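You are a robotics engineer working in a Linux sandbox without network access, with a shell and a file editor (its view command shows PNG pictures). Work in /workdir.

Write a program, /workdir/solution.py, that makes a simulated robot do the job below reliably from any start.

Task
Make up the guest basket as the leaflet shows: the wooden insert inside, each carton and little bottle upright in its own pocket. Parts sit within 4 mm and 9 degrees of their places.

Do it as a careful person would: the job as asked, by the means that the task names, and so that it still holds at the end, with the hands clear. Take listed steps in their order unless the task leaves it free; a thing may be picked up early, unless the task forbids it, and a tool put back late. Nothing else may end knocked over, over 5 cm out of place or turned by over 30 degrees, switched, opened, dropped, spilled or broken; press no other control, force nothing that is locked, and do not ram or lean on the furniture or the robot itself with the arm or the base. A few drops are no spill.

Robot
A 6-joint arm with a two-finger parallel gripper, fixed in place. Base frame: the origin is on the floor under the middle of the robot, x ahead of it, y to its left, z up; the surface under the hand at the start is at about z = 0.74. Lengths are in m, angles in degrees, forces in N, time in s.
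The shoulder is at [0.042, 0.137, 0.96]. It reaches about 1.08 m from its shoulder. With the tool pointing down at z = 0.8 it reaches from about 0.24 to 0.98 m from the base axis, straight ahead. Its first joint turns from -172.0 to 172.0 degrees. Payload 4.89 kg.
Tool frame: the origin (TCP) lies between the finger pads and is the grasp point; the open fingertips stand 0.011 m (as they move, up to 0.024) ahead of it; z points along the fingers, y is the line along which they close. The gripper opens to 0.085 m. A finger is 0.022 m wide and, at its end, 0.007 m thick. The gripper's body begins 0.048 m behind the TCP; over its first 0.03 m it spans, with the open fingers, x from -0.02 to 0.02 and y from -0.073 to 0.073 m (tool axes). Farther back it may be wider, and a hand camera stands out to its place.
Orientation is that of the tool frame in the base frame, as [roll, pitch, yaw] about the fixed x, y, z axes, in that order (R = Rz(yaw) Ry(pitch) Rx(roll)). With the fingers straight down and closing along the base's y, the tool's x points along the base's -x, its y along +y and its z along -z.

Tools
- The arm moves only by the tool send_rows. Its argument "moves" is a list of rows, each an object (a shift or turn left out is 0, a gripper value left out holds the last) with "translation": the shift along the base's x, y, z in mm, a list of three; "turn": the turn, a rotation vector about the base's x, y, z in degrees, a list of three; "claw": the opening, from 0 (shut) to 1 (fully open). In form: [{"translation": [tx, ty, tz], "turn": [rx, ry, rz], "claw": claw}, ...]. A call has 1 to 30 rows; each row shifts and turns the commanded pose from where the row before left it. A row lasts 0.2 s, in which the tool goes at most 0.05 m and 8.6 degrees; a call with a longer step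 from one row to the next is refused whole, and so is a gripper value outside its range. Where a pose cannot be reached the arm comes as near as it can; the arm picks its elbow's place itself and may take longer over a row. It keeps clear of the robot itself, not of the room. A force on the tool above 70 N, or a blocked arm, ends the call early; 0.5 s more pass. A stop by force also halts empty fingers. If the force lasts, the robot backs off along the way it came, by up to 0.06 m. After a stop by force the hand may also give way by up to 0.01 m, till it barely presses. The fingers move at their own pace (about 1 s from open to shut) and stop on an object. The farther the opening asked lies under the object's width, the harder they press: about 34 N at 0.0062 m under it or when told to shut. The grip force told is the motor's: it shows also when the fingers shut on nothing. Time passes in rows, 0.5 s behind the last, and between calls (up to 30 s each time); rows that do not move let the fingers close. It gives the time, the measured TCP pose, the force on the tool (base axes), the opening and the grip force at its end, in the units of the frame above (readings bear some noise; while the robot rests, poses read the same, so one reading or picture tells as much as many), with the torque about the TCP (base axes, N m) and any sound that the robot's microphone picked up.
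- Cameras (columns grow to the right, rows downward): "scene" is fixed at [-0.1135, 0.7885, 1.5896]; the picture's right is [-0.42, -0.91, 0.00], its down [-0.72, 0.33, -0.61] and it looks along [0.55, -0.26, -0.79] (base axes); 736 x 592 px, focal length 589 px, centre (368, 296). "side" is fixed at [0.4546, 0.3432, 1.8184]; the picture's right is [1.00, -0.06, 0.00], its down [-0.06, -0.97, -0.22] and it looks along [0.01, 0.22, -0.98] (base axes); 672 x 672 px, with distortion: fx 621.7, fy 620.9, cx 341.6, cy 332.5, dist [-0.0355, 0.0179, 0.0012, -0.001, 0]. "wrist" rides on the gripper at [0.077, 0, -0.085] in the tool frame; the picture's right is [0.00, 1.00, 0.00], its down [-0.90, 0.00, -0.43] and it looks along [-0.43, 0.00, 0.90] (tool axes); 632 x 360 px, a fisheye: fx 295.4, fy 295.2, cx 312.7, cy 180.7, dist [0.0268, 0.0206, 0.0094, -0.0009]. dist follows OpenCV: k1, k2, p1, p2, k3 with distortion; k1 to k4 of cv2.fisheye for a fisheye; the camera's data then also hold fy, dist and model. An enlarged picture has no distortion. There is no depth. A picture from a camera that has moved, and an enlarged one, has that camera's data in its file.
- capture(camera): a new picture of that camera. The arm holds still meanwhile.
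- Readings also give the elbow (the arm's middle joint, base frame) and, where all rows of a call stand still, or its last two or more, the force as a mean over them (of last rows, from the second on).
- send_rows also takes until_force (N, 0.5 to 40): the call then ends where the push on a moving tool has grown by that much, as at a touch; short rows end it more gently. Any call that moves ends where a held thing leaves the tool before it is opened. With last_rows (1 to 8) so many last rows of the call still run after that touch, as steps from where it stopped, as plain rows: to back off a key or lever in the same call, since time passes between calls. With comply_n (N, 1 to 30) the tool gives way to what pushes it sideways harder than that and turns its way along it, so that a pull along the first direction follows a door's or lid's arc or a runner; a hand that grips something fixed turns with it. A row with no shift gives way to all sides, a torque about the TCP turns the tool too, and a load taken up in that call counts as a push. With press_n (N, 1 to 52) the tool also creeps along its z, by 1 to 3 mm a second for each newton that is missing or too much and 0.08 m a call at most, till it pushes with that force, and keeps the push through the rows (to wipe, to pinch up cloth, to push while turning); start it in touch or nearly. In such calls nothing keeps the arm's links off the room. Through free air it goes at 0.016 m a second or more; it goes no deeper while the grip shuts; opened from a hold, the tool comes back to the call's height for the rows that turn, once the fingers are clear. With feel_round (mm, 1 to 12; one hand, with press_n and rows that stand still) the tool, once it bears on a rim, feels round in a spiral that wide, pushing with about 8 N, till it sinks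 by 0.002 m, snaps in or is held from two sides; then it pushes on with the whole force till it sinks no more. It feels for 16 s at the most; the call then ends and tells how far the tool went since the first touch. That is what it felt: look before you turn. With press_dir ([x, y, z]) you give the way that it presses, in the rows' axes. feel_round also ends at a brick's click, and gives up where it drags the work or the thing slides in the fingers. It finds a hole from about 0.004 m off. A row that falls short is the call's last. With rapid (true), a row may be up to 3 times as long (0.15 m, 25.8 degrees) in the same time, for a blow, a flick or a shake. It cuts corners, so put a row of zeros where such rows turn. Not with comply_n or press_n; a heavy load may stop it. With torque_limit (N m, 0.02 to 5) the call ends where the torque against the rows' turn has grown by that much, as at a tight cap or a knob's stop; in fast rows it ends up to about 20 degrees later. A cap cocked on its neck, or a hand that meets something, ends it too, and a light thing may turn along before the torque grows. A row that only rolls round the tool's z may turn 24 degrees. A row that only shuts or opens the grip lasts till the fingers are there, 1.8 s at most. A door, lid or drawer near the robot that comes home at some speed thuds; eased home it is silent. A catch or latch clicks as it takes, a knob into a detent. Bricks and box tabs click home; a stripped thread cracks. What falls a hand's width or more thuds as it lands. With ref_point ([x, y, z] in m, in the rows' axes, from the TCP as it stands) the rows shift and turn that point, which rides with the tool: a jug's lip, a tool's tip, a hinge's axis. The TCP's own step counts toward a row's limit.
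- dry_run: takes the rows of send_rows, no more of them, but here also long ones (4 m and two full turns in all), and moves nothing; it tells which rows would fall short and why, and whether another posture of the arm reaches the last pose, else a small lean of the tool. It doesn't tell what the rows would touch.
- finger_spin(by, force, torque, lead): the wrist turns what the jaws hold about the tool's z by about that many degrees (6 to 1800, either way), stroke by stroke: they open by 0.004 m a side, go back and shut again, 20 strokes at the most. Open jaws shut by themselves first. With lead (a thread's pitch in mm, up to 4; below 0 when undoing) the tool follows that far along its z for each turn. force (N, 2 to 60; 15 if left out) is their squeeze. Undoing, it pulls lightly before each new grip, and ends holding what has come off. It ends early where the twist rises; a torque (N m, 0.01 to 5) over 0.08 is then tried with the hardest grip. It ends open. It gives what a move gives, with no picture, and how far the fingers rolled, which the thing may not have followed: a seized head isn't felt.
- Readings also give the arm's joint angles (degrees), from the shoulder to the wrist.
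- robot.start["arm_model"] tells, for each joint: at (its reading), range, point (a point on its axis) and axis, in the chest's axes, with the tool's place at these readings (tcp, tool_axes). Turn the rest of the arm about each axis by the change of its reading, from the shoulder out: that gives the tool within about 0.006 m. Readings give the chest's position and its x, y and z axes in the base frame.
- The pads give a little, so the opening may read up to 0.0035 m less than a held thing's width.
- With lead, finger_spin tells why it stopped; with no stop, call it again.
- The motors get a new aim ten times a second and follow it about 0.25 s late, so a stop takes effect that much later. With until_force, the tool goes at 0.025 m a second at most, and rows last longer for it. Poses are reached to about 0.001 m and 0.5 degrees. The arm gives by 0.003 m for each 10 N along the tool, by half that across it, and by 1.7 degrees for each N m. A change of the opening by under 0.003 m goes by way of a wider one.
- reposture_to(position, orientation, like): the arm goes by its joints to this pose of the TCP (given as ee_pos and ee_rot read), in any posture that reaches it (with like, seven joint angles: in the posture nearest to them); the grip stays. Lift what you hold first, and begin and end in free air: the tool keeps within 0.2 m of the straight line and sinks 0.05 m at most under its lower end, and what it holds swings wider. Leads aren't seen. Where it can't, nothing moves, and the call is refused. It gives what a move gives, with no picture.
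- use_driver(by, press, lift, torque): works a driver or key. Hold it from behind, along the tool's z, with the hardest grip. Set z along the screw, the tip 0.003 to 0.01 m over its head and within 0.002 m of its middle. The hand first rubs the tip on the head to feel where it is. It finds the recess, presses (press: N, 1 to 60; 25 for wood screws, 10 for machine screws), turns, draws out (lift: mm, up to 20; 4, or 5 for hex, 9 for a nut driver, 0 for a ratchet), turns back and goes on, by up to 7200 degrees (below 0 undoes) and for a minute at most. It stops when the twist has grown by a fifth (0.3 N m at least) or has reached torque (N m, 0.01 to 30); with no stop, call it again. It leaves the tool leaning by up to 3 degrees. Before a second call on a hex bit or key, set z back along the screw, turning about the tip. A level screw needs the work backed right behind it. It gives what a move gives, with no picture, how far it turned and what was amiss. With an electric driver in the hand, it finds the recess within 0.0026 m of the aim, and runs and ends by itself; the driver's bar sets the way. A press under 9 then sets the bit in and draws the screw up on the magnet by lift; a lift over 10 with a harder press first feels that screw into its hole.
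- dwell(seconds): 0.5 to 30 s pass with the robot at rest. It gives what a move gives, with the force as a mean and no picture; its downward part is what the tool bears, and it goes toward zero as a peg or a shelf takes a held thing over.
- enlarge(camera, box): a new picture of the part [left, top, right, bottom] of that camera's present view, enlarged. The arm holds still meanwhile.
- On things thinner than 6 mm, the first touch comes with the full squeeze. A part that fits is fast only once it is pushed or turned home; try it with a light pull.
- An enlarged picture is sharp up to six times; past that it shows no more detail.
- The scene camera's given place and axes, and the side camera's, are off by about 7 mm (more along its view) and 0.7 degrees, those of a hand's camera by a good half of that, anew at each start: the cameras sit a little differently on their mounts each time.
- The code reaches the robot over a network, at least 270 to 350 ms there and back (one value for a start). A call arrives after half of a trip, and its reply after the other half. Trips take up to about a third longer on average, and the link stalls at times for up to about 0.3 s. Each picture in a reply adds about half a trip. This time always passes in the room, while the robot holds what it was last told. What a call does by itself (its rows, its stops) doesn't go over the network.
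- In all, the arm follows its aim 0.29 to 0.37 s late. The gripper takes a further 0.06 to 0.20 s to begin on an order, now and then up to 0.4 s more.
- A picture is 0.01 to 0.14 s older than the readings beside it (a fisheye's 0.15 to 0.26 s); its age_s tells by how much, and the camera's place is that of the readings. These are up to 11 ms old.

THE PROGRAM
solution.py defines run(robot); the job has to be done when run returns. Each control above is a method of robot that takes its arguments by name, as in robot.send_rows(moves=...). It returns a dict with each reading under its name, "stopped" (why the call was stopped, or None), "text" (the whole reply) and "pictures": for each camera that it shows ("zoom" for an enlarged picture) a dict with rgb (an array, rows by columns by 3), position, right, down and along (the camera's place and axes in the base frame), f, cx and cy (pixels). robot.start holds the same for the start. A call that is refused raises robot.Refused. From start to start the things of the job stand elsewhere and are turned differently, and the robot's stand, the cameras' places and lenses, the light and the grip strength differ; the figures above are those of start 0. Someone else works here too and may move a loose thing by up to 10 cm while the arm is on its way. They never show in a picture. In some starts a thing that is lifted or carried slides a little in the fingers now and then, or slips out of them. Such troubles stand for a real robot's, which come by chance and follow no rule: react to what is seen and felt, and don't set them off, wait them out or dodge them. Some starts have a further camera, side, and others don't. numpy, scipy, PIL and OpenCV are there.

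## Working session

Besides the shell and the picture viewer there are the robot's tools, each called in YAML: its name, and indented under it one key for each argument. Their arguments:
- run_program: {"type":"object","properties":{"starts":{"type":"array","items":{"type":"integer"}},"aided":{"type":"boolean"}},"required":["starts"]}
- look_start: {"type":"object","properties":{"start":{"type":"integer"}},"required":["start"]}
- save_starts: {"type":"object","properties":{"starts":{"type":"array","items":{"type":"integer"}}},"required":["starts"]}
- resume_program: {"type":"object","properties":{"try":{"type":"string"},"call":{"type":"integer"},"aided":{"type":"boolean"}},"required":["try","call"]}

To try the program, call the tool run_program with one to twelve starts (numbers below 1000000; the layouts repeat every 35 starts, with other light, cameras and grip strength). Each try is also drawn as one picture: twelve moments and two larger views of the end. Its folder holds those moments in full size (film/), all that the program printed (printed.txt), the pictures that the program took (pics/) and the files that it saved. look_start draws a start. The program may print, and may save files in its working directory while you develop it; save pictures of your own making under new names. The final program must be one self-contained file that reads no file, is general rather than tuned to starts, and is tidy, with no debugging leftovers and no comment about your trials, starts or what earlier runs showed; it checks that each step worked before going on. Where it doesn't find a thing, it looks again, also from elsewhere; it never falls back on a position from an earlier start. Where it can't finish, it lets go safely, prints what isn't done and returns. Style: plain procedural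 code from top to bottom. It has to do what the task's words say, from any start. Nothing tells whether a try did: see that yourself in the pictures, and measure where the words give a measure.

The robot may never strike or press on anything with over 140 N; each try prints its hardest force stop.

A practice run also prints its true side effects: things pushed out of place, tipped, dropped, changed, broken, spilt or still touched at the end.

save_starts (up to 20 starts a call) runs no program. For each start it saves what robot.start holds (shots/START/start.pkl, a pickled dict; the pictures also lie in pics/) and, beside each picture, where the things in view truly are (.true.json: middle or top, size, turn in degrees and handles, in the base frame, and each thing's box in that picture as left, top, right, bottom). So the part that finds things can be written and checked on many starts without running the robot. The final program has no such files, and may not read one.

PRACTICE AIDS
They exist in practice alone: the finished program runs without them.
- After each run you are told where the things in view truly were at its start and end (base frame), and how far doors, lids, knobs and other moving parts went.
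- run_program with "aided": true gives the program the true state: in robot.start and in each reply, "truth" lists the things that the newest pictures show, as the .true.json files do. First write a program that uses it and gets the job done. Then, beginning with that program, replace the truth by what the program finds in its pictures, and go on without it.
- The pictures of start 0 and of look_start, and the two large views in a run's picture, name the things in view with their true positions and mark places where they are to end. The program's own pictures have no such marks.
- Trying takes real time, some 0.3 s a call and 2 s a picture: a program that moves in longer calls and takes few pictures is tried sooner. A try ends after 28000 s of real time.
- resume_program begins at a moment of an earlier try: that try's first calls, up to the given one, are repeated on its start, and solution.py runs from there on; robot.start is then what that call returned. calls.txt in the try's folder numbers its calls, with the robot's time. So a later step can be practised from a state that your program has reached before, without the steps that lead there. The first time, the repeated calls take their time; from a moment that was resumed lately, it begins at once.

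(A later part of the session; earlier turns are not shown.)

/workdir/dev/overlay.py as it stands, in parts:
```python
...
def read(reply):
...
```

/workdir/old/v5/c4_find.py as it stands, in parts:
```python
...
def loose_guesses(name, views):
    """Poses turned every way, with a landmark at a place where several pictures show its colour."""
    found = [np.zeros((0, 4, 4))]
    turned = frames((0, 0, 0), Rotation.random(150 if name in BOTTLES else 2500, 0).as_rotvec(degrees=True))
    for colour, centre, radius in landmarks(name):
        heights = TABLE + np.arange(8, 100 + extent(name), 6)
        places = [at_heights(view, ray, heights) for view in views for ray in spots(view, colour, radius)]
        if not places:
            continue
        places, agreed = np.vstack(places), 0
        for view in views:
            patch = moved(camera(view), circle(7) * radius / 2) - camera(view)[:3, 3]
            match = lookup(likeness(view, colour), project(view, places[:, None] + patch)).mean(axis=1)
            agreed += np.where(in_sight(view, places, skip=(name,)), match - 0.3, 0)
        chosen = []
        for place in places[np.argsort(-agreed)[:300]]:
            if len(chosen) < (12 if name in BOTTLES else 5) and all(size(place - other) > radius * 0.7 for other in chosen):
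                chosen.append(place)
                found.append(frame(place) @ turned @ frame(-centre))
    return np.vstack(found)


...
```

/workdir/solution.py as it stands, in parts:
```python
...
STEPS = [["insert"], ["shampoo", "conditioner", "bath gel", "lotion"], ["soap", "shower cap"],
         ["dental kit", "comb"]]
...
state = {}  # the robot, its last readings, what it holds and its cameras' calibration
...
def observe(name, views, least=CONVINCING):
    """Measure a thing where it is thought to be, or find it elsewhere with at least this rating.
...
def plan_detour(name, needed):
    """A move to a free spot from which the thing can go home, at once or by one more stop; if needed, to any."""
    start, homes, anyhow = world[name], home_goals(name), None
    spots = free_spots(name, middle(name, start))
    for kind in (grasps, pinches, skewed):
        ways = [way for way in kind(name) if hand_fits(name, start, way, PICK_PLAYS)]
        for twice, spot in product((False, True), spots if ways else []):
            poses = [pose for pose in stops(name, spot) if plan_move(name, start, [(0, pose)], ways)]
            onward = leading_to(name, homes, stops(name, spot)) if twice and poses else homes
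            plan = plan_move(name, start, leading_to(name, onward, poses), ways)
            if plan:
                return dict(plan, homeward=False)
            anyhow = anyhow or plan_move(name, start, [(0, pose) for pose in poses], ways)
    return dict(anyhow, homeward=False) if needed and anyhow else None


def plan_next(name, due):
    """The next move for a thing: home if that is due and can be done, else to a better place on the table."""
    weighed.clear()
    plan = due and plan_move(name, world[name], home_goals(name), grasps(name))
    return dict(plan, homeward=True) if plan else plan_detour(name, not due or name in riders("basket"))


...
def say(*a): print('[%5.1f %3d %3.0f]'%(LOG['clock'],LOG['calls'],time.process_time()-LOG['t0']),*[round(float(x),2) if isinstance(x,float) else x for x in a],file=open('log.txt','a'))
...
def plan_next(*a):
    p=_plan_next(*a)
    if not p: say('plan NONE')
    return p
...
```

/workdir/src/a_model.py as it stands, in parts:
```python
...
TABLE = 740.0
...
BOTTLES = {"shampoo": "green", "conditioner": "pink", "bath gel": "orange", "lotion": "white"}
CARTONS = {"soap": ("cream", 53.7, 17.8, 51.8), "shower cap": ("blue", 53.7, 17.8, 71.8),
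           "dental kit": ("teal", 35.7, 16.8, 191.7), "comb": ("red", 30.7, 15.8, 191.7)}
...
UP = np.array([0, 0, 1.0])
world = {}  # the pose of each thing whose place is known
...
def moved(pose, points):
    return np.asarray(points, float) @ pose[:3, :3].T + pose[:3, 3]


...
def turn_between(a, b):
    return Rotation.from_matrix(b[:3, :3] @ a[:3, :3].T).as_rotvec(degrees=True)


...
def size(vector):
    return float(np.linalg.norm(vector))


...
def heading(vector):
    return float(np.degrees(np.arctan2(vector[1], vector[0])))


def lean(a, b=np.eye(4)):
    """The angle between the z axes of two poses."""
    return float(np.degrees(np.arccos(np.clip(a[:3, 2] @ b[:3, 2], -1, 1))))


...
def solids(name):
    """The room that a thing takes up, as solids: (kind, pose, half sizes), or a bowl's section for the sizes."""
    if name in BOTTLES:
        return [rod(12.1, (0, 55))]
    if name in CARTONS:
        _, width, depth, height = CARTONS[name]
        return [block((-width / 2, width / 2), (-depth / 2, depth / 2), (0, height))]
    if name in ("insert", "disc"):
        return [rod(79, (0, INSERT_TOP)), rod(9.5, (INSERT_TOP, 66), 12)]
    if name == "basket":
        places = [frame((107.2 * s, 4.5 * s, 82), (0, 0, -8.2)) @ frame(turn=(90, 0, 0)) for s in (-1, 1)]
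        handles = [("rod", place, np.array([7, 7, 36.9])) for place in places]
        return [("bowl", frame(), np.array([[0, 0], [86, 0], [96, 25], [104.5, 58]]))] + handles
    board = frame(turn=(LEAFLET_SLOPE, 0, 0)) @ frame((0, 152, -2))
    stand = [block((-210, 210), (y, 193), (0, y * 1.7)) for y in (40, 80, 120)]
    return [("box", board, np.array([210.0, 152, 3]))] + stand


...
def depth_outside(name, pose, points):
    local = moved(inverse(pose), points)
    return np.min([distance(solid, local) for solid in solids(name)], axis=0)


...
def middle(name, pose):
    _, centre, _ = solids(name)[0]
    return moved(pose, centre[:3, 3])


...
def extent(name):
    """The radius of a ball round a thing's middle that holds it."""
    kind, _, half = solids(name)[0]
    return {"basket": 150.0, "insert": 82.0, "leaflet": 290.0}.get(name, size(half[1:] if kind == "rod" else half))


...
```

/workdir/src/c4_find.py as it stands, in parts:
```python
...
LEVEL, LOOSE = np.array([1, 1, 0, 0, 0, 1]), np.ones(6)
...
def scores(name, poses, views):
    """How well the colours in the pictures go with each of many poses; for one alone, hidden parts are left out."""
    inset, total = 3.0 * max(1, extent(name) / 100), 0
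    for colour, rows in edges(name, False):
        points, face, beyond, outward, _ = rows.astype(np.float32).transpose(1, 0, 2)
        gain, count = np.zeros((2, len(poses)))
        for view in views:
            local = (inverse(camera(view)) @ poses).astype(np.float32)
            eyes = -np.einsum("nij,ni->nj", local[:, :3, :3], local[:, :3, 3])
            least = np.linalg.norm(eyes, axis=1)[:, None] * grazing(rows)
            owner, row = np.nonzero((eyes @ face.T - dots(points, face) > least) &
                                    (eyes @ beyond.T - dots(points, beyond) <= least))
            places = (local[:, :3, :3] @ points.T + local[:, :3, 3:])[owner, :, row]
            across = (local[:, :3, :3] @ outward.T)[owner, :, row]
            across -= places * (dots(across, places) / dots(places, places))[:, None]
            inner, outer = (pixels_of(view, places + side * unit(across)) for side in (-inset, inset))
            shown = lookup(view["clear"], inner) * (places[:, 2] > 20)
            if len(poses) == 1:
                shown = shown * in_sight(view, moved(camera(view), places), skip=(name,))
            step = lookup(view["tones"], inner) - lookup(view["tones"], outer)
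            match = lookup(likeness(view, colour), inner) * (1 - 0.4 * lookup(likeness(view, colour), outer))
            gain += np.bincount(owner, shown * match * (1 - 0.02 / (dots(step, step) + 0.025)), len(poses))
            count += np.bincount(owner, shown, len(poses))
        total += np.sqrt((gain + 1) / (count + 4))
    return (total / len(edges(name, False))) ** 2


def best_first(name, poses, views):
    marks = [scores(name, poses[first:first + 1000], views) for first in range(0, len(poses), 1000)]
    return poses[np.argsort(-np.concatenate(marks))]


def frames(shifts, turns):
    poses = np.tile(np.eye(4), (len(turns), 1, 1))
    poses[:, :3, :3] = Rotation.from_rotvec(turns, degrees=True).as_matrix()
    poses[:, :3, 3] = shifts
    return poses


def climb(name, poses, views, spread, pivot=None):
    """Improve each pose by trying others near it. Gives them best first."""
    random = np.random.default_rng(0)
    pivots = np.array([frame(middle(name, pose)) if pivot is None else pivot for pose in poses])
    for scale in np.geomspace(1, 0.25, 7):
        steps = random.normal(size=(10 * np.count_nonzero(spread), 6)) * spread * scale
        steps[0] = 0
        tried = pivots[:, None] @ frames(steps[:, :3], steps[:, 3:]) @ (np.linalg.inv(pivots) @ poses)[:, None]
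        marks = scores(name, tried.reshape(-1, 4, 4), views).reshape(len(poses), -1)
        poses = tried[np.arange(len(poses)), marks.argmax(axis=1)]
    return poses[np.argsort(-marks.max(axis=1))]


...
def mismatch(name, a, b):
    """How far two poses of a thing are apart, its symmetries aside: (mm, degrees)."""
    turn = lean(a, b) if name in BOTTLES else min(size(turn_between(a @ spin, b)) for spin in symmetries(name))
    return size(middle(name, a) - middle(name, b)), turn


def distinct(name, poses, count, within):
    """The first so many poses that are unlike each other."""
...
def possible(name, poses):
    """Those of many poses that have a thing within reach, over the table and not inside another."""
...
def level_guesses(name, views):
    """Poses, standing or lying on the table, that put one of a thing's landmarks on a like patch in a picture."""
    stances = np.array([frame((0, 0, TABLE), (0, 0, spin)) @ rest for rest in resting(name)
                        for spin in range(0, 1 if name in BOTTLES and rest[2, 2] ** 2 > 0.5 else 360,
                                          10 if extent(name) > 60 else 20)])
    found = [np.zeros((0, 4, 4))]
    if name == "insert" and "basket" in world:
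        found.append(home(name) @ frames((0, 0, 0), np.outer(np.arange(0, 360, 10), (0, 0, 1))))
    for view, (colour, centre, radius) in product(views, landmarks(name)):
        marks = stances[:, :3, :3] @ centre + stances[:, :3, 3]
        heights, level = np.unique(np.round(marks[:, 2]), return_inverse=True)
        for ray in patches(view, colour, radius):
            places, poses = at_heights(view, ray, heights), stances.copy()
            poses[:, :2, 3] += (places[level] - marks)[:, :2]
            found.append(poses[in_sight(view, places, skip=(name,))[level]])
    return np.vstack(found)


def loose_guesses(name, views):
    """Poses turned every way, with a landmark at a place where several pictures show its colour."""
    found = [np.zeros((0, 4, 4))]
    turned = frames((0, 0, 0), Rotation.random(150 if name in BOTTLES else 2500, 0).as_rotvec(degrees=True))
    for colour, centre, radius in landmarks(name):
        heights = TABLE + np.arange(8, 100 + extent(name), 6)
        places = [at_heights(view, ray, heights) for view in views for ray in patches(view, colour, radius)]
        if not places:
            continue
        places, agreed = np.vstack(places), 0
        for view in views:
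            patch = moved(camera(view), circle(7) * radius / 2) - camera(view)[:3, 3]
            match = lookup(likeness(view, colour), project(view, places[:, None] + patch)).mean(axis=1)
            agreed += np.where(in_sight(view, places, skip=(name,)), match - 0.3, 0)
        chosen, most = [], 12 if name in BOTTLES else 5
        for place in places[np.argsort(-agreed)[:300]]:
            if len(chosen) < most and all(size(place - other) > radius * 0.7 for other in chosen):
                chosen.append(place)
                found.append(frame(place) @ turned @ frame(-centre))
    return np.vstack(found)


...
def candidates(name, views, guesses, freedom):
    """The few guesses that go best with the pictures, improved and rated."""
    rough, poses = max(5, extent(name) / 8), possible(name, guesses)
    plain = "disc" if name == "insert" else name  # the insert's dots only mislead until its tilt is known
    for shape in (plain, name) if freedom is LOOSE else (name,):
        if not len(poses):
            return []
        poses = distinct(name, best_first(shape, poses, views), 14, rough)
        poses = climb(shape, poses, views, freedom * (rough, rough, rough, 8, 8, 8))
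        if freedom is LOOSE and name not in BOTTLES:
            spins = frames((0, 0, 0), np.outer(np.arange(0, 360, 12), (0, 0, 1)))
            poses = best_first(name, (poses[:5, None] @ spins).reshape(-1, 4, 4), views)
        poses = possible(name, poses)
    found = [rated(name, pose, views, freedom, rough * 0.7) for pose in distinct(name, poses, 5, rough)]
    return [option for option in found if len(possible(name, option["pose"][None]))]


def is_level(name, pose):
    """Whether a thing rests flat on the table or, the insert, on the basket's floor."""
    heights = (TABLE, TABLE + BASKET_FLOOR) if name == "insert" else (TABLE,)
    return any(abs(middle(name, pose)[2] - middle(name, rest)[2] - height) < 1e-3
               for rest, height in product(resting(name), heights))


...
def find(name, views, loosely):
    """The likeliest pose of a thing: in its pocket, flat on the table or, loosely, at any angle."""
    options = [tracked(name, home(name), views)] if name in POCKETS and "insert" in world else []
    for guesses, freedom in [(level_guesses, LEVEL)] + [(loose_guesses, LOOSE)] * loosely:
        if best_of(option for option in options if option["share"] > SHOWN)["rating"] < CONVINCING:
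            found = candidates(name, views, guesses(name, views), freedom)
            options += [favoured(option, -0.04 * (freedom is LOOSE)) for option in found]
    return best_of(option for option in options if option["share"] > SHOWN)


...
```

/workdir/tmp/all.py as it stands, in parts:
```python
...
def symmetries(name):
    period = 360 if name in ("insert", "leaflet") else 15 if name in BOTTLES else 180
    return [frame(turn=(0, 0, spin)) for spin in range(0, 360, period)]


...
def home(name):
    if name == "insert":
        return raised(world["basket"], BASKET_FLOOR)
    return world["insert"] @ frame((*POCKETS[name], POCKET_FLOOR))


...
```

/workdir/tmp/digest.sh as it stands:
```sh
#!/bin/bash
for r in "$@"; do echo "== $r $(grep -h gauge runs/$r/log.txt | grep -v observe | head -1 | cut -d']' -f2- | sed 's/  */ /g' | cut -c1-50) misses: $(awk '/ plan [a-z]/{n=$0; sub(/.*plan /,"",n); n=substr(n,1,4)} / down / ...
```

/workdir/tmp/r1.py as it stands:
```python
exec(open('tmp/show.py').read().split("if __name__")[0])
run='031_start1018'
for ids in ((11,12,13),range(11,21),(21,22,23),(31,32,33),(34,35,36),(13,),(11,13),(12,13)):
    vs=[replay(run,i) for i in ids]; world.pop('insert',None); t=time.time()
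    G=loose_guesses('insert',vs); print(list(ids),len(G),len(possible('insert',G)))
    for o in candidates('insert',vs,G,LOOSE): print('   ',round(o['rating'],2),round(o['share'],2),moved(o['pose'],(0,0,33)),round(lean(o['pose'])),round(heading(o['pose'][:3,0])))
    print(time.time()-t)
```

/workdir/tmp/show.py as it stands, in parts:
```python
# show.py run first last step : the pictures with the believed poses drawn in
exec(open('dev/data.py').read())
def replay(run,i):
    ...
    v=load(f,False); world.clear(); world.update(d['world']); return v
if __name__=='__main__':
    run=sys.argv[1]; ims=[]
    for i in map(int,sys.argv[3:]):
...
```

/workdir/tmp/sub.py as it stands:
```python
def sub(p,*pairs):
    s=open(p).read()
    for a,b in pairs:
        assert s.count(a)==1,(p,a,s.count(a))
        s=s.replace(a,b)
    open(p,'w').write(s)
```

View /workdir/tmp/a.jpg

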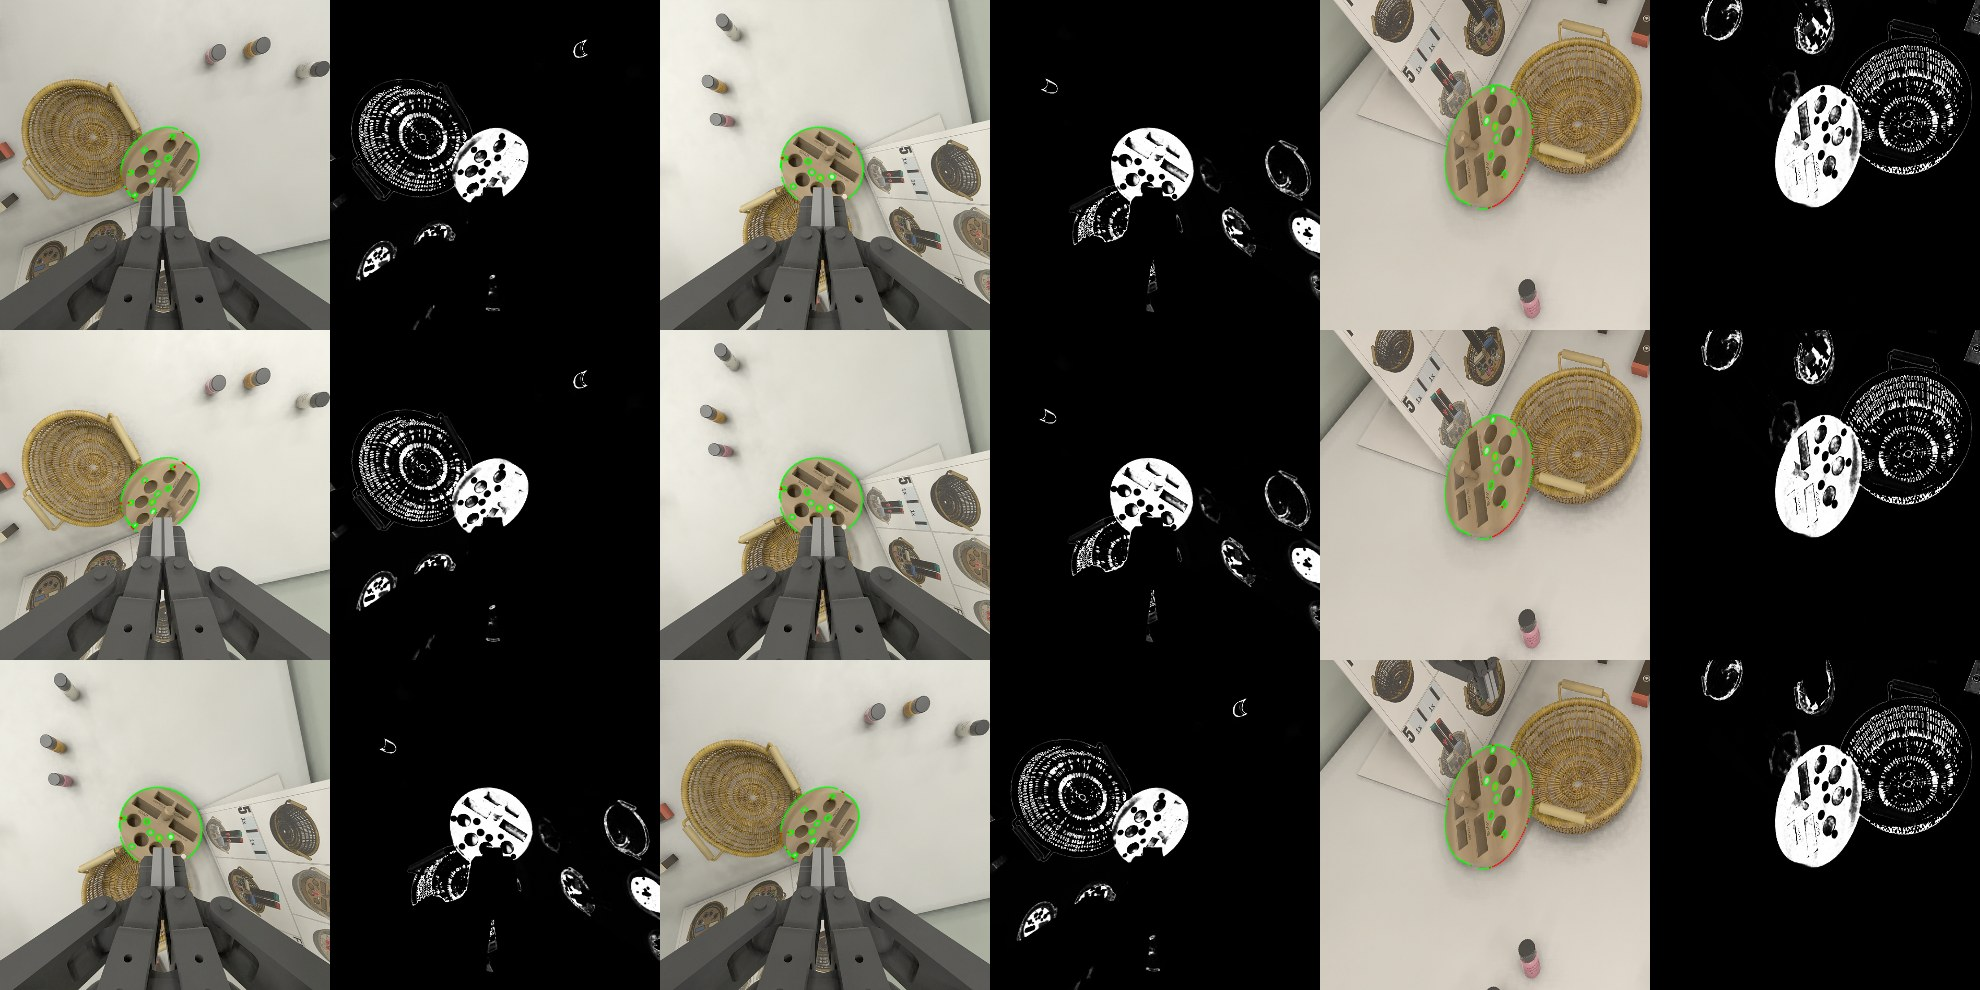

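```bash
cd /workdir && export OMP_NUM_THREADS=1 OPENBLAS_NUM_THREADS=1 && cat > tmp/e.py <<'E'
exec(open('tmp/sub.py').read())
sub('src/c4_find.py',('''    found = [np.zeros((0, 4, 4))]
    turned = frames((0, 0, 0), Rotation.random(150 if name in BOTTLES else 2500, 0).as_rotvec(degrees=True))
''','''    found, (most, turns) = [np.zeros((0, 4, 4))], (12, 150) if name in BOTTLES else (5, 2500) if name in CARTONS else (50, 500)
    turned = frames((0, 0, 0), Rotation.random(turns, 0).as_rotvec(degrees=True))
'''),('''        chosen, most = [], 12 if name in BOTTLES else 5
''','''        chosen = []
'''),('''size(place - other) > radius * 0.7 for''','''size(place - other) > min(13, radius * 0.7) for'''))
sub('src/c4_find.py',('''    found, (most, turns) = [np.zeros((0, 4, 4))], (12, 150) if name in BOTTLES else (5, 2500) if name in CARTONS else (50, 500)
''','''    found = [np.zeros((0, 4, 4))]
    most, turns = (12, 150) if name in BOTTLES else (5, 2500) if name in CARTONS else (50, 500)
'''))
E
python3 tmp/e.py; timeout 500 python3 -u tmp/r1.py
```

```text
[11, 12, 13] 25000 7609
    0.87 1.0 [501.92 721.66 807.82] 32 -4
    0.41 1.0 [501.92 722.05 808.09] 33 -135
    0.42 1.0 [502.01 722.12 807.98] 33 124
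    0.4 1.0 [502.02 722.11 808.12] 33 157
    0.4 1.0 [502.   722.12 808.12] 33 -164
2.0269033908843994
[11, 12, 13, 14, 15, 16, 17, 18, 19, 20] 25000 8092
    0.87 1.0 [502.08 721.84 808.22] 32 -4
    0.38 1.0 [502.33 716.44 808.31] 37 -9
    0.23 1.0 [502.15 711.03 812.99] 41 32
    0.23 1.0 [502.72 713.9  806.88] 36 -35
    0.41 1.0 [502.2  722.33 808.48] 33 116
6.029053449630737
[21, 22, 23] 25000 8668
    0.88 1.0 [502.13 721.5  807.1 ] 32 -4
    0.38 0.07 [764.93 805.21 924.23] 56 -163
    0.45 0.15 [760.78 807.62 925.97] 53 -112
    0.42 0.15 [760.92 808.34 926.94] 51 68
    0.4 0.17 [760.9  808.65 928.42] 48 -77
1.4834575653076172
[31, 32, 33] 25000 8653
    0.28 0.1 [789.29 750.12 899.6 ] 51 -131
    0.27 0.17 [800.59 762.69 911.63] 40 -138
    0.25 0.17 [793.39 762.98 911.69] 43 -76
    0.35 0.08 [785.27 741.51 923.87] 43 165
    0.28 0.1 [789.29 750.12 899.6 ] 51 -109
1.2520339488983154
[34, 35, 36] 25000 8828
    0.89 1.0 [502.13 721.76 807.25] 32 -4
    0.33 0.12 [812.52 759.32 899.47] 39 170
    0.32 0.12 [812.52 759.32 899.47] 39 -131
    0.35 0.13 [803.28 753.54 897.69] 48 -147
    0.32 0.15 [801.39 754.81 896.9 ] 47 -84
1.4002306461334229
[13] 12500 3942
    0.4 1.0 [430.42 710.02 881.71] 80 -19
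    0.37 1.0 [411.8  709.22 902.1 ] 82 -22
    0.27 1.0 [416.47 685.43 884.6 ] 84 -57
    0.33 1.0 [425.4  685.26 875.01] 84 127
    0.34 1.0 [423.81 685.1  881.04] 82 99
0.6499249935150146
[11, 13] 22000 7233
0.983353853225708
[12, 13] 25000 7582
    0.86 1.0 [501.66 721.54 806.96] 32 -4
    0.42 1.0 [501.82 721.99 807.16] 32 124
    0.41 1.0 [501.78 721.92 807.37] 32 -135
    0.86 1.0 [501.66 721.54 806.95] 32 -4
    0.41 1.0 [501.86 721.92 807.26] 32 157
1.3115899562835693
```

```bash
cd /workdir && export OMP_NUM_THREADS=1 OPENBLAS_NUM_THREADS=1 && cat > tmp/r2.py <<'E'
exec(open('tmp/show.py').read().split("if __name__")[0])
run='031_start1018'; name='insert'; ims=[]
vs=[replay(run,i) for i in (11,12,13)]; world.pop('insert',None)
T=find('insert',vs,True)['pose']; print(middle(name,T))
for ids in ((11,12,13),(21,22,23),(31,32,33),(34,35,36),(11,13)):
    vs=[replay(run,i) for i in ids]; world.pop('insert',None); t=time.time()
    G=loose_guesses('insert',vs); print(list(ids),sorted((round(size(middle(name,g)-middle(name,T))),k) for k,g in enumerate(G[::500]))[:6])
    P=distinct(name,best_first('disc',possible(name,G),vs),14,10)
    for p,s in zip(P[:14],scores('disc',P,vs)): print('  ',middle(name,p),round(lean(p)),round(lean(p,T)),round(s,2))
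E
timeout 500 python3 -u tmp/r2.py
```

```text
[502.91 711.1  790.87]
[11, 12, 13] [(16, 7), (18, 3), (21, 1), (24, 4), (33, 10), (34, 2)]
   [505.18 727.04 808.  ] 49 22 0.34
   [505.18 727.04 808.  ] 56 24 0.31
   [505.18 727.04 808.  ] 49 33 0.31
   [505.18 727.04 808.  ] 53 22 0.31
   [505.18 727.04 808.  ] 49 27 0.3
   [505.18 727.04 808.  ] 52 28 0.29
   [458.29 700.17 832.  ] 86 108 0.29
   [505.18 727.04 808.  ] 46 28 0.29
   [465.8  703.77 820.  ] 86 104 0.29
   [450.79 696.57 844.  ] 86 55 0.29
   [458.29 700.17 832.  ] 69 37 0.29
   [505.18 727.04 808.  ] 56 38 0.28
   [505.18 727.04 808.  ] 61 45 0.28
   [505.18 727.04 808.  ] 53 37 0.28
[21, 22, 23] [(16, 3), (20, 5), (21, 11), (25, 10), (28, 6), (28, 15)]
   [752.33 750.11 910.  ] 55 70 0.44
   [816.57 747.25 844.  ] 52 56 0.4
   [752.33 750.11 910.  ] 52 56 0.37
   [752.33 750.11 910.  ] 51 63 0.36
   [764.01 749.59 898.  ] 52 56 0.35
   [834.09 746.47 826.  ] 55 70 0.35
   [804.89 747.77 856.  ] 52 56 0.35
   [764.01 749.59 898.  ] 55 70 0.35
   [804.89 747.77 856.  ] 53 69 0.34
   [764.01 749.59 898.  ] 51 63 0.33
   [834.09 746.47 826.  ] 52 56 0.32
   [466.71 698.95 838.  ] 84 100 0.32
   [466.71 698.95 838.  ] 85 101 0.32
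   [501.03 729.49 808.  ] 56 24 0.32
[31, 32, 33] [(16, 3), (22, 10), (24, 4), (25, 6), (25, 7), (28, 18)]
   [820.13 748.51 844.  ] 52 56 0.37
   [808.27 748.99 856.  ] 52 63 0.34
   [796.41 749.48 868.  ] 53 69 0.33
   [784.55 749.96 880.  ] 46 55 0.32
   [855.72 747.05 808.  ] 48 51 0.32
   [796.41 749.48 868.  ] 44 60 0.32
   [820.13 748.51 844.  ] 51 63 0.31
   [796.41 749.48 868.  ] 52 56 0.31
   [468.12 699.04 832.  ] 84 100 0.31
   [766.75 750.69 898.  ] 53 69 0.31
   [784.55 749.96 880.  ] 53 69 0.31
   [489.43 727.71 844.  ] 69 37 0.31
   [820.13 748.51 844.  ] 46 55 0.3
   [837.93 747.78 826.  ] 48 51 0.3
[34, 35, 36] [(16, 5), (17, 7), (20, 12), (25, 3), (28, 6), (28, 18)]
   [819.82 748.8  844.  ] 52 63 0.38
   [831.6  748.35 832.  ] 52 63 0.35
   [749.12 751.53 916.  ] 52 63 0.34
   [470.75 701.83 826.  ] 84 100 0.33
   [790.36 749.94 874.  ] 53 69 0.32
   [802.14 749.48 862.  ] 52 63 0.32
   [749.12 751.53 916.  ] 55 70 0.32
   [802.14 749.48 862.  ] 45 59 0.32
   [490.6  723.84 808.  ] 53 22 0.32
   [843.38 747.89 820.  ] 51 63 0.31
   [489.88 725.62 826.  ] 56 24 0.31
   [470.75 701.83 826.  ] 81 96 0.31
   [802.14 749.48 862.  ] 53 69 0.31
   [470.75 701.83 826.  ] 85 101 0.31
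[11, 13] [(18, 3), (18, 7), (27, 0), (33, 8), (34, 4), (46, 6)]
   [458.29 700.17 832.  ] 69 37 0.34
   [458.29 700.17 832.  ] 64 49 0.34
   [450.79 696.57 844.  ] 64 45 0.33
   [458.29 700.17 832.  ] 86 108 0.33
   [458.29 700.17 832.  ] 64 45 0.33
   [458.29 700.17 832.  ] 61 45 0.33
   [443.29 692.97 856.  ] 49 27 0.33
   [465.8  703.77 820.  ] 64 45 0.33
   [450.79 696.57 844.  ] 86 55 0.33
   [458.29 700.17 832.  ] 79 55 0.32
   [404.08 708.2  898.  ] 87 75 0.32
   [450.79 696.57 844.  ] 80 50 0.32
   [458.29 700.17 832.  ] 49 27 0.32
   [435.78 689.37 868.  ] 49 27 0.32
```

```bash
cd /workdir && export OMP_NUM_THREADS=1 OPENBLAS_NUM_THREADS=1 && cp old/v9/c4_find.py src/ && cat > tmp/e.py <<'E'
exec(open('tmp/sub.py').read())
sub('src/c4_find.py',('''    inset, total = 3.0 * max(1, extent(name) / 100), 0
''','''    inset, total = 12.0 if name == "disc" else 3.0 * max(1, extent(name) / 100), 0
'''),('''    found = [np.zeros((0, 4, 4))]
    turned = frames((0, 0, 0), Rotation.random(150 if name in BOTTLES else 2500, 0).as_rotvec(degrees=True))
''','''    found = [np.zeros((0, 4, 4))]
    most, turns = (12, 150) if name in BOTTLES else (5, 2500) if name in CARTONS else (30, 500)
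    turned = frames((0, 0, 0), Rotation.random(turns, 0).as_rotvec(degrees=True))
'''),('''        chosen, most = [], 12 if name in BOTTLES else 5
''','''        chosen = []
'''),('''size(place - other) > radius * 0.7 for''','''size(place - other) > min(13, radius * 0.7) for'''),
('''    if name == "insert" and "basket" in world:
        fine &= depth_outside("basket", world["basket"], poses[:, :3, 3]) > -3
''','''    if name in ("insert", "disc"):
        fine &= (poses[:, 2, 2] > 0) & (poses[:, 2, 3] - half[0] * np.hypot(*poses[:, :2, 2].T) > TABLE - 25)
        for other in {"basket", "leaflet"} & set(world):
            fine &= depth_outside(other, world[other], poses[:, :3, 3]) > (10 if other == "leaflet" else -3)
'''),
('''def is_level(name, pose):''','''def leaning_guesses(name, views):
    """Poses of the insert at any tilt. That is found from its plain disc, since the dots only mislead till then."""
    discs = [option["pose"] for option in candidates("disc", views, loose_guesses(name, views), LOOSE)]
    return (np.reshape(discs, (-1, 1, 4, 4)) @ spins(4)).reshape(-1, 4, 4)


def is_level(name, pose):'''),
('''        if freedom is LOOSE and name not in BOTTLES:
            spins = frames((0, 0, 0), np.outer(np.arange(0, 360, 12), (0, 0, 1)))
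            poses = best_first(name, (poses[:5, None] @ spins).reshape(-1, 4, 4), views)
''','''        if freedom is LOOSE and name in CARTONS:
            poses = best_first(name, (poses[:5, None] @ spins(12)).reshape(-1, 4, 4), views)
'''),
('''home(name) @ frames((0, 0, 0), np.outer(np.arange(0, 360, 10), (0, 0, 1))))''','''home(name) @ spins(10))'''),
('''def climb(''','''def spins(step):
    return frames((0, 0, 0), np.outer(np.arange(0, 360, step), UP))


def climb('''),
('''    for guesses, freedom in [(level_guesses, LEVEL)] + [(loose_guesses, LOOSE)] * loosely:
''','''    tilted_guesses = leaning_guesses if name == "insert" else loose_guesses
    for guesses, freedom in [(level_guesses, LEVEL)] + [(tilted_guesses, LOOSE)] * loosely:
'''),
('''    turn = lean(a, b) if name in BOTTLES else min(size(turn_between(a @ spin, b)) for spin in symmetries(name))
''','''    if name in BOTTLES or name == "disc":
        turn = lean(a, b)
    else:
        turn = min(size(turn_between(a @ spin, b)) for spin in symmetries(name))
'''))
E
python3 tmp/e.py; cat > tmp/r1.py <<'E'
exec(open('tmp/show.py').read().split("if __name__")[0])
run='031_start1018'
for ids in ((11,12,13),range(11,21),(21,22,23),(31,32,33),(34,35,36),(13,),(11,13),(12,13),(11,12)):
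    vs=[replay(run,i) for i in ids]; world.pop('insert',None); t=time.time()
    print(list(ids))
    for o in candidates('disc',vs,loose_guesses('insert',vs),LOOSE): print('   d',round(o['rating'],2),round(o['share'],2),moved(o['pose'],(0,0,33)),round(lean(o['pose'])),round(heading(o['pose'][:3,0])))
    o=find('insert',vs,True)
    if o['rating']: print('   ',round(o['rating'],2),round(o['share'],2),moved(o['pose'],(0,0,33)),round(lean(o['pose'])),round(heading(o['pose'][:3,0])))
    print(time.time()-t)
E
timeout 500 python3 -u tmp/r1.py; sed -n 1,134p src/c_camera.py | grep -n "def in_sight" -A28
```

```text
[11, 12, 13]
   d 0.88 1.0 [502.03 722.07 808.07] 33 -3
   d 0.88 1.0 [502.07 722.14 807.89] 33 -115
   d 0.5 0.95 [512.28 713.6  782.25] 24 165
    0.83 1.0 [501.92 721.66 807.82] 32 -4
4.330625772476196
[11, 12, 13, 14, 15, 16, 17, 18, 19, 20]
   d 0.87 1.0 [502.18 722.3  808.41] 33 -137
   d 0.86 1.0 [502.18 722.28 808.42] 33 21
    0.83 1.0 [502.08 721.84 808.22] 32 -4
12.730315208435059
[21, 22, 23]
   d 0.89 1.0 [502.15 721.99 807.67] 33 40
   d 0.89 1.0 [502.14 721.99 807.68] 33 -105
    0.84 1.0 [502.12 721.5  807.11] 32 -4
4.140586853027344
[31, 32, 33]
   d 0.9 1.0 [502.46 722.04 807.58] 32 170
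   d 0.42 1.0 [504.75 717.48 800.83] 85 -166
    0.85 1.0 [502.44 721.66 806.98] 32 -4
3.2190468311309814
[34, 35, 36]
   d 0.89 1.0 [502.16 722.21 807.9 ] 33 -141
   d 0.89 1.0 [502.17 722.22 807.75] 33 -40
    0.85 1.0 [502.13 721.76 807.25] 32 -4
4.049877882003784
[13]
   d 0.7 0.97 [449.75 689.7  839.86] 83 -177
   d 0.9 1.0 [504.49 722.33 806.06] 32 169
   d 0.89 1.0 [503.47 722.13 807.39] 32 -8
   d 0.9 1.0 [504.76 722.33 805.74] 32 180
   d 0.89 1.0 [503.97 722.23 806.71] 32 19
    0.8 1.0 [505.95 721.92 804.01] 32 -4
1.7283971309661865
[11, 13]
   d 0.89 1.0 [503.15 722.38 806.85] 32 118
   d 0.89 1.0 [503.24 722.41 806.7 ] 32 31
   d 0.9 1.0 [503.07 722.32 806.98] 32 38
   d 0.89 1.0 [502.99 722.37 806.97] 32 -39
   d 0.89 1.0 [503.09 722.35 806.94] 32 42
    0.83 1.0 [503.69 722.26 805.68] 32 -4
3.374087333679199
[12, 13]
   d 0.88 1.0 [501.86 721.93 807.27] 32 -142
   d 0.86 1.0 [501.83 721.94 807.4 ] 32 -113
    0.82 1.0 [501.65 721.54 806.96] 32 -4
3.0151307582855225
[11, 12]
   d 0.85 1.0 [501.83 722.18 808.08] 33 -5
   d 0.85 1.0 [501.82 722.18 808.06] 33 -166
    0.81 1.0 [501.8  721.69 807.83] 32 -4
2.5965960025787354
97:def in_sight(view, points, skip=()):
98-    """Which points lie in the picture with nothing known in front of them."""
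99-    seen = lookup(view["clear"], project(view, points)) > 0
100-    things = dict(world, **({view["held"]: view["tool"] @ state["grip"]} if view["held"] else {}))
101-    ways, along = unit(camera(view)[:3, 3] - points), np.arange(2, 260, 5.0)
102-    for name, pose in things.items():
103-        passing = np.linalg.norm(np.cross(middle(name, pose) - points, ways), axis=1) < extent(name)
104-        tested = np.flatnonzero(seen & passing)
105-        if name in skip or not len(tested):
106-            continue
107-        rays = points[tested, None] + ways[tested, None] * along[:, None]
108-        room = depth_outside(name, pose, rays.reshape(-1, 3)).reshape(len(tested), -1)
109-        seen[tested] = (room > np.minimum(along / 12 - 0.5, 1.5)).all(axis=1)
110-    return seen
111-
112-
113-def aimed(point, azimuth, elevation, range_=0.0, roll=0.0):
114-    """The tool's pose that has the hand's camera look at a point, from the given direction and range."""
115-    eye = frame(point, (0, 0, azimuth)) @ frame(turn=(0, elevation - 90, 0)) @ frame((0, 0, range_))
116-    return eye @ DOWN @ frame(turn=(0, 0, 90 + roll)) @ inverse(MOUNT)
117-
118-
119-def look(points, range_, earlier=()):
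120-    """The earlier views and one more, from a clear place unlike theirs that shows most of these points."""
121-    centre, now, blank = points.mean(axis=0), joints(state["tool"]), preview("wrist", state["tool"])
122-    options = []
123-    for turn, elevation, farther in product(range(-150, 151, 30), (82, 68, 54), (0, 1)):
124-        tool = aimed(centre, heading(centre - AXIS) + turn, elevation, range_ + 90 * farther)
125-        if not reachable(tool) or underside(tool) < TABLE + 25 or gap(*moving_points(tool)) < 15:
```

```bash
cd /workdir && export OMP_NUM_THREADS=1 OPENBLAS_NUM_THREADS=1 && cat > tmp/r3.py <<'E'
exec(open('tmp/show.py').read().split("if __name__")[0])
run='031_start1018'
vs=[replay(run,i) for i in (11,12,13)]; world.pop('insert',None)
print(observe('insert',vs)); t=time.time()
p=plan_next('insert',True); print(p and {k:p[k] for k in ('cost','homeward','opening','back')},time.time()-t)
E
timeout 500 python3 -u tmp/r3.py; cat > dev/dropins.py <<'E'
_send=send
DR={'rng':np.random.default_rng(int(time.time()*1000)%2**31+os.getpid()),'n':{}}
def send(rows,**options):
    h=state['held']; st=[f.function for f in _inspect.stack()[1:6]]
    if h=='insert' and not options and len(rows)>6 and 'travel' in st and DR['n'].get(h,0)<1:
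        DR['n'][h]=DR['n'].get(h,0)+1
        p=np.cumsum([r['translation'] for r in rows],axis=0)+middle(h,state['tool']@state['grip'])
        d=np.linalg.norm((p-world['basket'][:3,3])[:,:2],axis=1)
        k=int(np.clip(np.argmin(np.abs(d-DR['rng'].uniform(40,170)))-1,1,len(rows)-1)); w=min(1,(state['opening']+12)/85)
        _send(rows[:k]+[dict(r,claw=w) for r in rows[k:k+3]])
        say('!! INJECT',h,k,len(rows),d[k])
        _send([{'claw':0}])
        return 'left the tool'
    return _send(rows,**options)
STEPS[1:]=[]
E
./build.sh dev && cat dev/dropins.py >> solution.py; cat build.sh; tmp/digest.sh $(ls runs | grep ^031) | head -150
```

```text
True
{'cost': np.float64(1.7028781501486052), 'homeward': True, 'opening': 32.0, 'back': array([ 0.,  0., 30.])} 1.1232328414916992
 1856 11428 89919 solution.py
#!/bin/bash
# build.sh dev|final
cd /workdir
cat src/{a_model,b_motion,c_camera,c2_looks,c3_fit,c4_find,d_plan,f_task}.py > tmp/all.py
if [ "$1" = dev ]; then cat tmp/all.py dev/overlay.py > solution.py; else grep -v '^ *note(' tmp/all.py > solution.py; fi
python3 -m pyflakes solution.py 2>/dev/null; python3 -c "import ast;ast.parse(open('solution.py').read())"; wc solution.py
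== 031_start1013  gauge [1. 0.8 1. ] [ 0.1 0.3 -0. ] (0.90849475906 misses: soap 
[200.9 99 28] !! DROPPED bath gel [186.6 714.6 903.4]
[200.9 99 28] !! INJECT bath gel 9 20
[209.5 105 29] observe bath gel r 0.84 sh 1.00 err [-1.1 -0.8 0.1] tilt 90.0/90 <search #47
[209.5 105 34] plan bath gel STOP [160.1 728.1 752.1] cost 9.0 tilt 15 w 23.6 36.6 at [-0. 18.5 51. ] back [ 0. 0. 30.]
[329.3 161 48] !! SLID lotion [-20.5 45.7 116.7]
[329.3 161 48] !! INJECT lotion 2 16
[331.1 162 48] !! DROPPED lotion [294.8 547.9 902.6]
[338.5 167 49] observe lotion r 0.75 sh 1.00 err [-0. -1.5 0.1] tilt 90.0/90 <search #74
[388.1 190 65] plan soap STOP [727.2 303.3 740. ] cost 5.1 tilt 15 w 53.7 66.7 at [-0. -2.9 52.8] back [ 0. 0. 30.]
[420.1 200 68] !! SLID soap [-27.4 -29.6 117.3]
[420.1 200 68] HEARD thud
[420.1 200 68] !! INJECT soap 4 12
[422.1 201 68] !! DROPPED soap [831.8 317. 899.1]
[428.8 206 70] observe soap r 0.89 sh 1.00 err [ 0.2 -0. -0.1] tilt 0.0/0 <search #91
[515.0 245 79] !! SLID shower cap [ 1.6 -0.6 4. ]
[561.4 269 84] !! SLID dental kit [-55.8 -1.9 85.6]
[561.4 269 84] !! INJECT dental kit 1 22
[563.2 270 84] !! DROPPED dental kit [597.6 345.8 868.8]
[572.4 275 86] observe dental kit r 0.92 sh 1.00 err [-0.1 -0. 0.4] tilt 90.0/90 <search #120
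[646.3 308 95] !! SLID comb [-55.1 6.7 85.6]
[646.3 308 95] !! INJECT comb 2 27
[648.1 309 95] !! DROPPED comb [691.4 393.5 871.6]
[656.0 314 97] observe comb r 0.91 sh 1.00 err [-0. 0.1 -0.1] tilt 90.0/90 <search #137
[706.1 334 102] !! MOVED comb [-5. 0. -1.] tilt 2 hand at [-27.2 -40.9 73.5]
== 031_start1014  gauge [0.2 0.9 0.5] [-0. -0. 0.] (0.4949215698771 misses: dent 
[ 61.1 23 14] !! SLID insert [-11.1 -16.2 98.2]
[ 61.1 23 14] !! INJECT insert 26 30
[ 62.7 24 14] !! DROPPED insert [546.4 562.3 913.5]
[ 69.2 29 16] observe insert r 0.84 sh 0.74 err [0. 0. 0.] tilt 0.0/0 <search #13
[415.9 210 56] !! SLID dental kit [-27. 85. 117.7]
[415.9 210 56] HEARD thud
[415.9 210 56] !! INJECT dental kit 8 24
[417.6 211 56] !! DROPPED dental kit [592.5 401.8 942. ]
[425.5 216 58] observe dental kit r 0.91 sh 1.00 err [-0.1 0.1 0.4] tilt 90.0/90 <search #96
== 031_start1015  gauge [-0.1 -0.2 0.3] [0.3 0.5 0. ] (1.2300479672 misses: show 
[ 58.0 23 15] !! MOVED basket [-10. -6. 0.] tilt 0 hand at [ 80.7 85.8 139.5]
[ 58.0 23 15] !! SLID insert [-50.5 -20. 114. ]
[ 58.0 23 15] !! INJECT insert 13 24
[ 59.6 24 15] !! DROPPED insert [411.6 594.7 923.4]
[ 66.8 29 15] observe basket r 0.85 sh 1.00 change 11.7mm 0.4deg err [-0. -0.4 0. ] tilt 0.0/0 <notice_changes #13
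[ 66.8 29 17] observe insert r 0.77 sh 0.90 err [ 0.4 -0.4 0. ] tilt 0.0/0 <search #13
[ 91.1 39 18] !! SLID insert [1.2 0.4 2.5]
[148.5 70 23] !! SLID shampoo [ -5.5 -15.6 120.7]
[148.5 70 23] !! INJECT shampoo 2 15
[150.3 71 23] !! DROPPED shampoo [313.4 713.9 905.4]
[157.4 76 25] observe shampoo r 0.82 sh 1.00 err [0.8 0.3 0.1] tilt 90.0/90 <search #34
[157.4 76 32] plan shampoo STOP [236.6 730. 740. ] cost 6.9 tilt 30 w 23.6 36.6 at [ 0. 16.6 55.6] back [ 0. 0. 30.]
[269.5 132 39] !! SLID conditioner [-24.9 20.7 76.5]
[269.5 132 39] HEARD thud
[269.5 132 39] !! INJECT conditioner 11 16
[271.3 133 39] !! DROPPED conditioner [342. 470.7 908.2]
[278.8 138 41] observe conditioner r 0.00 sh 1.00 <search #61
[303.7 151 47] observe conditioner r 0.66 sh 1.00 err [0.5 0. 1.3] tilt 0.4/0 <search #68
[372.0 184 52] !! SLID bath gel [-39.9 69.1 112. ]
[372.0 184 52] HEARD thud
[372.0 184 52] !! INJECT bath gel 11 19
[373.9 185 52] !! DROPPED bath gel [356.1 589.7 914.3]
[381.0 190 54] observe bath gel r 0.77 sh 1.00 err [ 0.5 -0.3 0.5] tilt 0.0/0 <search #85
[399.1 198 55] !! MOVED bath gel [ 3. -1. 1.] tilt 0 hand at [ 2.5 -0.3 32.6]
[446.7 223 59] !! SLID lotion [-75.4 100.8 136.6]
[446.7 223 59] HEARD thud
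[446.7 223 59] !! INJECT lotion 6 19
[448.5 224 59] !! DROPPED lotion [322.8 783.6 922.4]
[455.6 229 60] observe lotion r 0.74 sh 1.00 err [-0.1 -0.6 0.1] tilt 90.0/90 <search #102
[455.6 229 66] plan lotion STOP [209.7 796. 752.1] cost 10.5 tilt 15 w 23.6 36.6 at [ 6. 22.4 46. ] back [ 0. 0. 30.]
[493.5 242 70] !! SHOW lotion
[504.7 249 71] !! SHOW lotion
[527.7 259 73] grip lotion r 0.68 sh 0.76 (0.66) change 1.5mm 4.2deg err [-0.7 -0.3 -1.9] tilt 85.9/92 <<<<< <measure_held #118
[545.0 271 74] grip lotion r 0.71 sh 0.74 (0.64) change 1.4mm 4.2deg err [-0.2 0.4 -2.6] tilt 85.7/92 <<<<< <measure_held #124
[563.6 284 75] grip lotion r 0.72 sh 0.74 (0.65) change 1.5mm 4.1deg err [-0.5 0.5 -1.8] tilt 86.0/92 <<<<< <measure_held #130
[582.7 297 76] grip lotion r 0.69 sh 0.74 (0.69) change 2.0mm 3.9deg err [ 0.1 0.6 -1.9] tilt 86.1/92 <<<<< <measure_held #136
[601.7 310 77] grip lotion r 0.69 sh 0.74 (0.65) change 1.7mm 4.3deg err [-0.4 0.7 -1.5] tilt 85.7/92 <<<<< <measure_held #142
[607.1 314 78] grip lotion r 0.63 sh 0.74 (0.63) change 0.2mm 0.0deg err [-0.8 0.4 -2. ] tilt 90.0/96 <<<<< <measure_held #144
[615.8 319 78] grip lotion r 0.73 sh 0.73 (0.73) change 0.2mm 0.1deg err [-0.5 -0.2 -2.2] tilt 90.0/96 <<<<< <measure_held #146
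[699.7 360 88] !! SLID soap [26.3 0.2 74.7]
[699.7 360 88] !! INJECT soap 20 22
[701.6 361 88] !! DROPPED soap [288.8 491.4 896.7]
[710.5 366 91] observe soap r 0.71 sh 1.00 err [-0.6 -0.1 0.8] tilt 58.2/59 <search #165
[778.4 399 98] !! SLID shower cap [-78.1 -38.5 94.7]
[778.4 399 98] HEARD thud
[778.4 399 98] !! INJECT shower cap 9 22
[780.2 400 98] !! DROPPED shower cap [612.6 466.6 938.8]
[787.3 405 100] observe shampoo r 0.49 sh 0.57 change 0.7mm 0.0deg err [ 0.2 -1.2 0.5] tilt 0.0/0 <notice_changes #182
[787.3 405 102] observe shower cap r 0.83 sh 1.00 err [-0.1 0.2 -0.7] tilt 0.3/0 <search #182
[871.2 447 110] !! SLID dental kit [118.3 -36.4 78.3]
[871.2 447 110] !! INJECT dental kit 12 20
[873.2 448 110] !! DROPPED dental kit [ 331.7 490.2 1002. ]
[880.8 453 112] observe bath gel r 0.24 sh 0.71 change 1.8mm 0.0deg err [-0.1 1.6 0.5] tilt 0.0/0 <notice_changes #203
[880.8 453 114] observe dental kit r 0.80 sh 1.00 err [-0. 0.6 -1.1] tilt 88.6/89 <search #203
[912.5 463 117] !! SLID dental kit [-2.3 0.4 1.9]
[915.1 466 118] !! SHOW dental kit
[921.1 467 118] !! SLID dental kit [-2.4 0.9 3.5]
[928.1 470 119] !! SLID dental kit [-0.3 1.4 2.4]
[930.8 473 119] !! SHOW dental kit
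== 031_start1016  gauge [-0.3 0.1 0.3] [-0.3 0.3 0. ] (0.8789007062 misses: 
[ 54.5 23 12] !! MOVED basket [ 4. -10. 0.] tilt 0 hand at [-11.1 43.1 128.2]
[ 54.5 23 12] !! SLID insert [-108.3 91.4 102. ]
[ 54.5 23 12] !! INJECT insert 8 14
[ 56.2 24 12] !! DROPPED insert [459.6 644.2 912.3]
[ 63.6 29 13] observe basket r 0.88 sh 1.00 change 10.2mm 2.7deg err [-0.4 -0. 0. ] tilt 0.0/0 <notice_changes #13
[ 63.6 29 14] observe insert r 0.87 sh 0.95 err [ 0.4 -0.6 0. ] tilt 0.0/0 <search #13
[222.8 115 29] !! SLID bath gel [ 0.5 0.3 93.8]
[222.8 115 29] HEARD thud
[222.8 115 29] !! INJECT bath gel 17 19
[224.6 116 29] !! DROPPED bath gel [456.2 544.1 903.4]
[232.5 121 30] observe bath gel r 0.83 sh 0.71 err [ 0.6 -0. 0.5] tilt 0.0/0 <search #54
[255.7 131 32] !! SLID lotion [ 29.3 88.3 121.9]
[255.7 131 32] HEARD thud
[255.7 131 32] !! INJECT lotion 10 22
[257.3 132 32] !! DROPPED lotion [318.2 716.5 906.1]
[264.9 137 33] observe lotion r 0.81 sh 1.00 err [ 0.4 -0.5 0.1] tilt 90.0/90 <search #61
[264.9 137 40] plan lotion STOP [208.3 795.1 752.1] cost 8.7 tilt 15 w 23.6 36.6 at [ 0. 18.5 51. ] back [ 0. 0. 30.]
[381.5 193 54] !! SLID soap [ 25.2 -16.9 102.6]
[381.5 193 54] !! INJECT soap 2 15
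[383.0 194 54] !! DROPPED soap [638.7 488.7 898.6]
[390.2 199 56] observe soap r 0.91 sh 1.00 err [-0.3 0.2 -0.1] tilt 0.0/0 <search #88
[525.7 268 74] plan comb STOP [633.5 480. 747.9] cost 15.8 tilt 0 w 30.7 43.7 at [ 0. 17.6 169.7] back [ 0. 0. 30.]
[555.7 278 78] !! SLID comb [ -0.5 -6.4 102.1]
[555.7 278 78] HEARD thud
[555.7 278 78] !! INJECT comb 16 30
[557.6 279 78] !! DROPPED comb [668.2 394.1 867.5]
[564.6 284 80] observe comb r 0.93 sh 1.00 err [-0.1 0.4 -0.1] tilt 90.0/90 <search #125
== 031_start1017  gauge [0.3 1.3 0.2] [ 0.1 -0. 0. ] (1.60302695600 misses: 
[ 57.5 23 13] !! SLID insert [-17.4 92.7 101.5]
[ 57.5 23 13] !! INJECT insert 7 15
[ 59.5 24 13] !! DROPPED insert [511.6 709.5 911.6]
[ 67.0 29 15] observe insert r 0.86 sh 1.00 err [-0.2 -0.2 0. ] tilt 0.0/0 <search #13
[292.0 138 37] !! SLID lotion [58.4 73. 75.5]
[292.0 138 37] !! INJECT lotion 17 21
[293.9 139 37] !! DROPPED lotion [575.9 562.2 902.7]
[301.4 144 39] observe lotion r 0.68 sh 1.00 err [-0.1 -0.1 -0.5] tilt 85.3/85 <search #64
[301.4 144 60] plan lotion STOP [404.5 750.1 752.1] cost 8.8 tilt 13 w 55.0 68.0 at [19.1 -2.1 27.5] back [ 0. 0. 30.]
[504.2 224 87] !! SLID shower cap [-37. -4.5 103. ]
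[504.2 224 87] !! INJECT shower cap 3 13
[506.0 225 87] !! DROPPED shower cap [712.5 466.8 930.5]
[513.4 230 89] observe shower cap r 0.93 sh 1.00 err [-0.1 -0.1 -0.1] tilt 0.0/0 <search #101
[590.4 263 96] !! SLID dental kit [ 66.6 0.4 103.4]
[590.4 263 96] !! INJECT dental kit 18 22
[592.3 264 96] !! DROPPED dental kit [ 564.2 649.6 1000.8]
[600.1 269 101] observe dental kit r 0.80 sh 1.00 err [-0.7 -0.2 -1. ] tilt 101.1/101 <search #118
[600.1 269 104] plan dental kit STOP [380.9 733.1 748.4] cost 16.7 tilt 34 w 35.7 48.7 at [-0. 17.6 78.2] back [ 0. 0. 30.]
[634.1 281 107] grip dental kit r 0.80 sh 1.00 (0.71) change 2.6mm 1.6deg err [ 0.7 0.2 -2.5] tilt 91.5/90 <<<<< <measure_held #124
[637.0 282 107] !! SHOW dental kit
[647.8 288 108] grip dental kit r 0.80 sh 1.00 (0.70) change 2.7mm 1.7deg err [ 0.5 -0.5 -2.9] tilt 91.7/90 <<<<< <measure_held #128
[650.5 289 108] !! SHOW dental kit
[661.5 295 109] grip dental kit r 0.79 sh 1.00 (0.74) change 2.7mm 1.7deg err [ 0.3 -0.1 -2.9] tilt 91.5/90 <<<<< <measure_held #132
[670.6 300 110] grip dental kit r 0.84 sh 0.81 (0.84) change 0.1mm 0.0deg err [ 0.1 -0.4 -2.9] tilt 89.8/88 <<<<< <measure_held #134
[758.2 340 119] !! SLID comb [ -4.5 62.3 127.9]
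[758.2 340 119] !! INJECT comb 8 25
```

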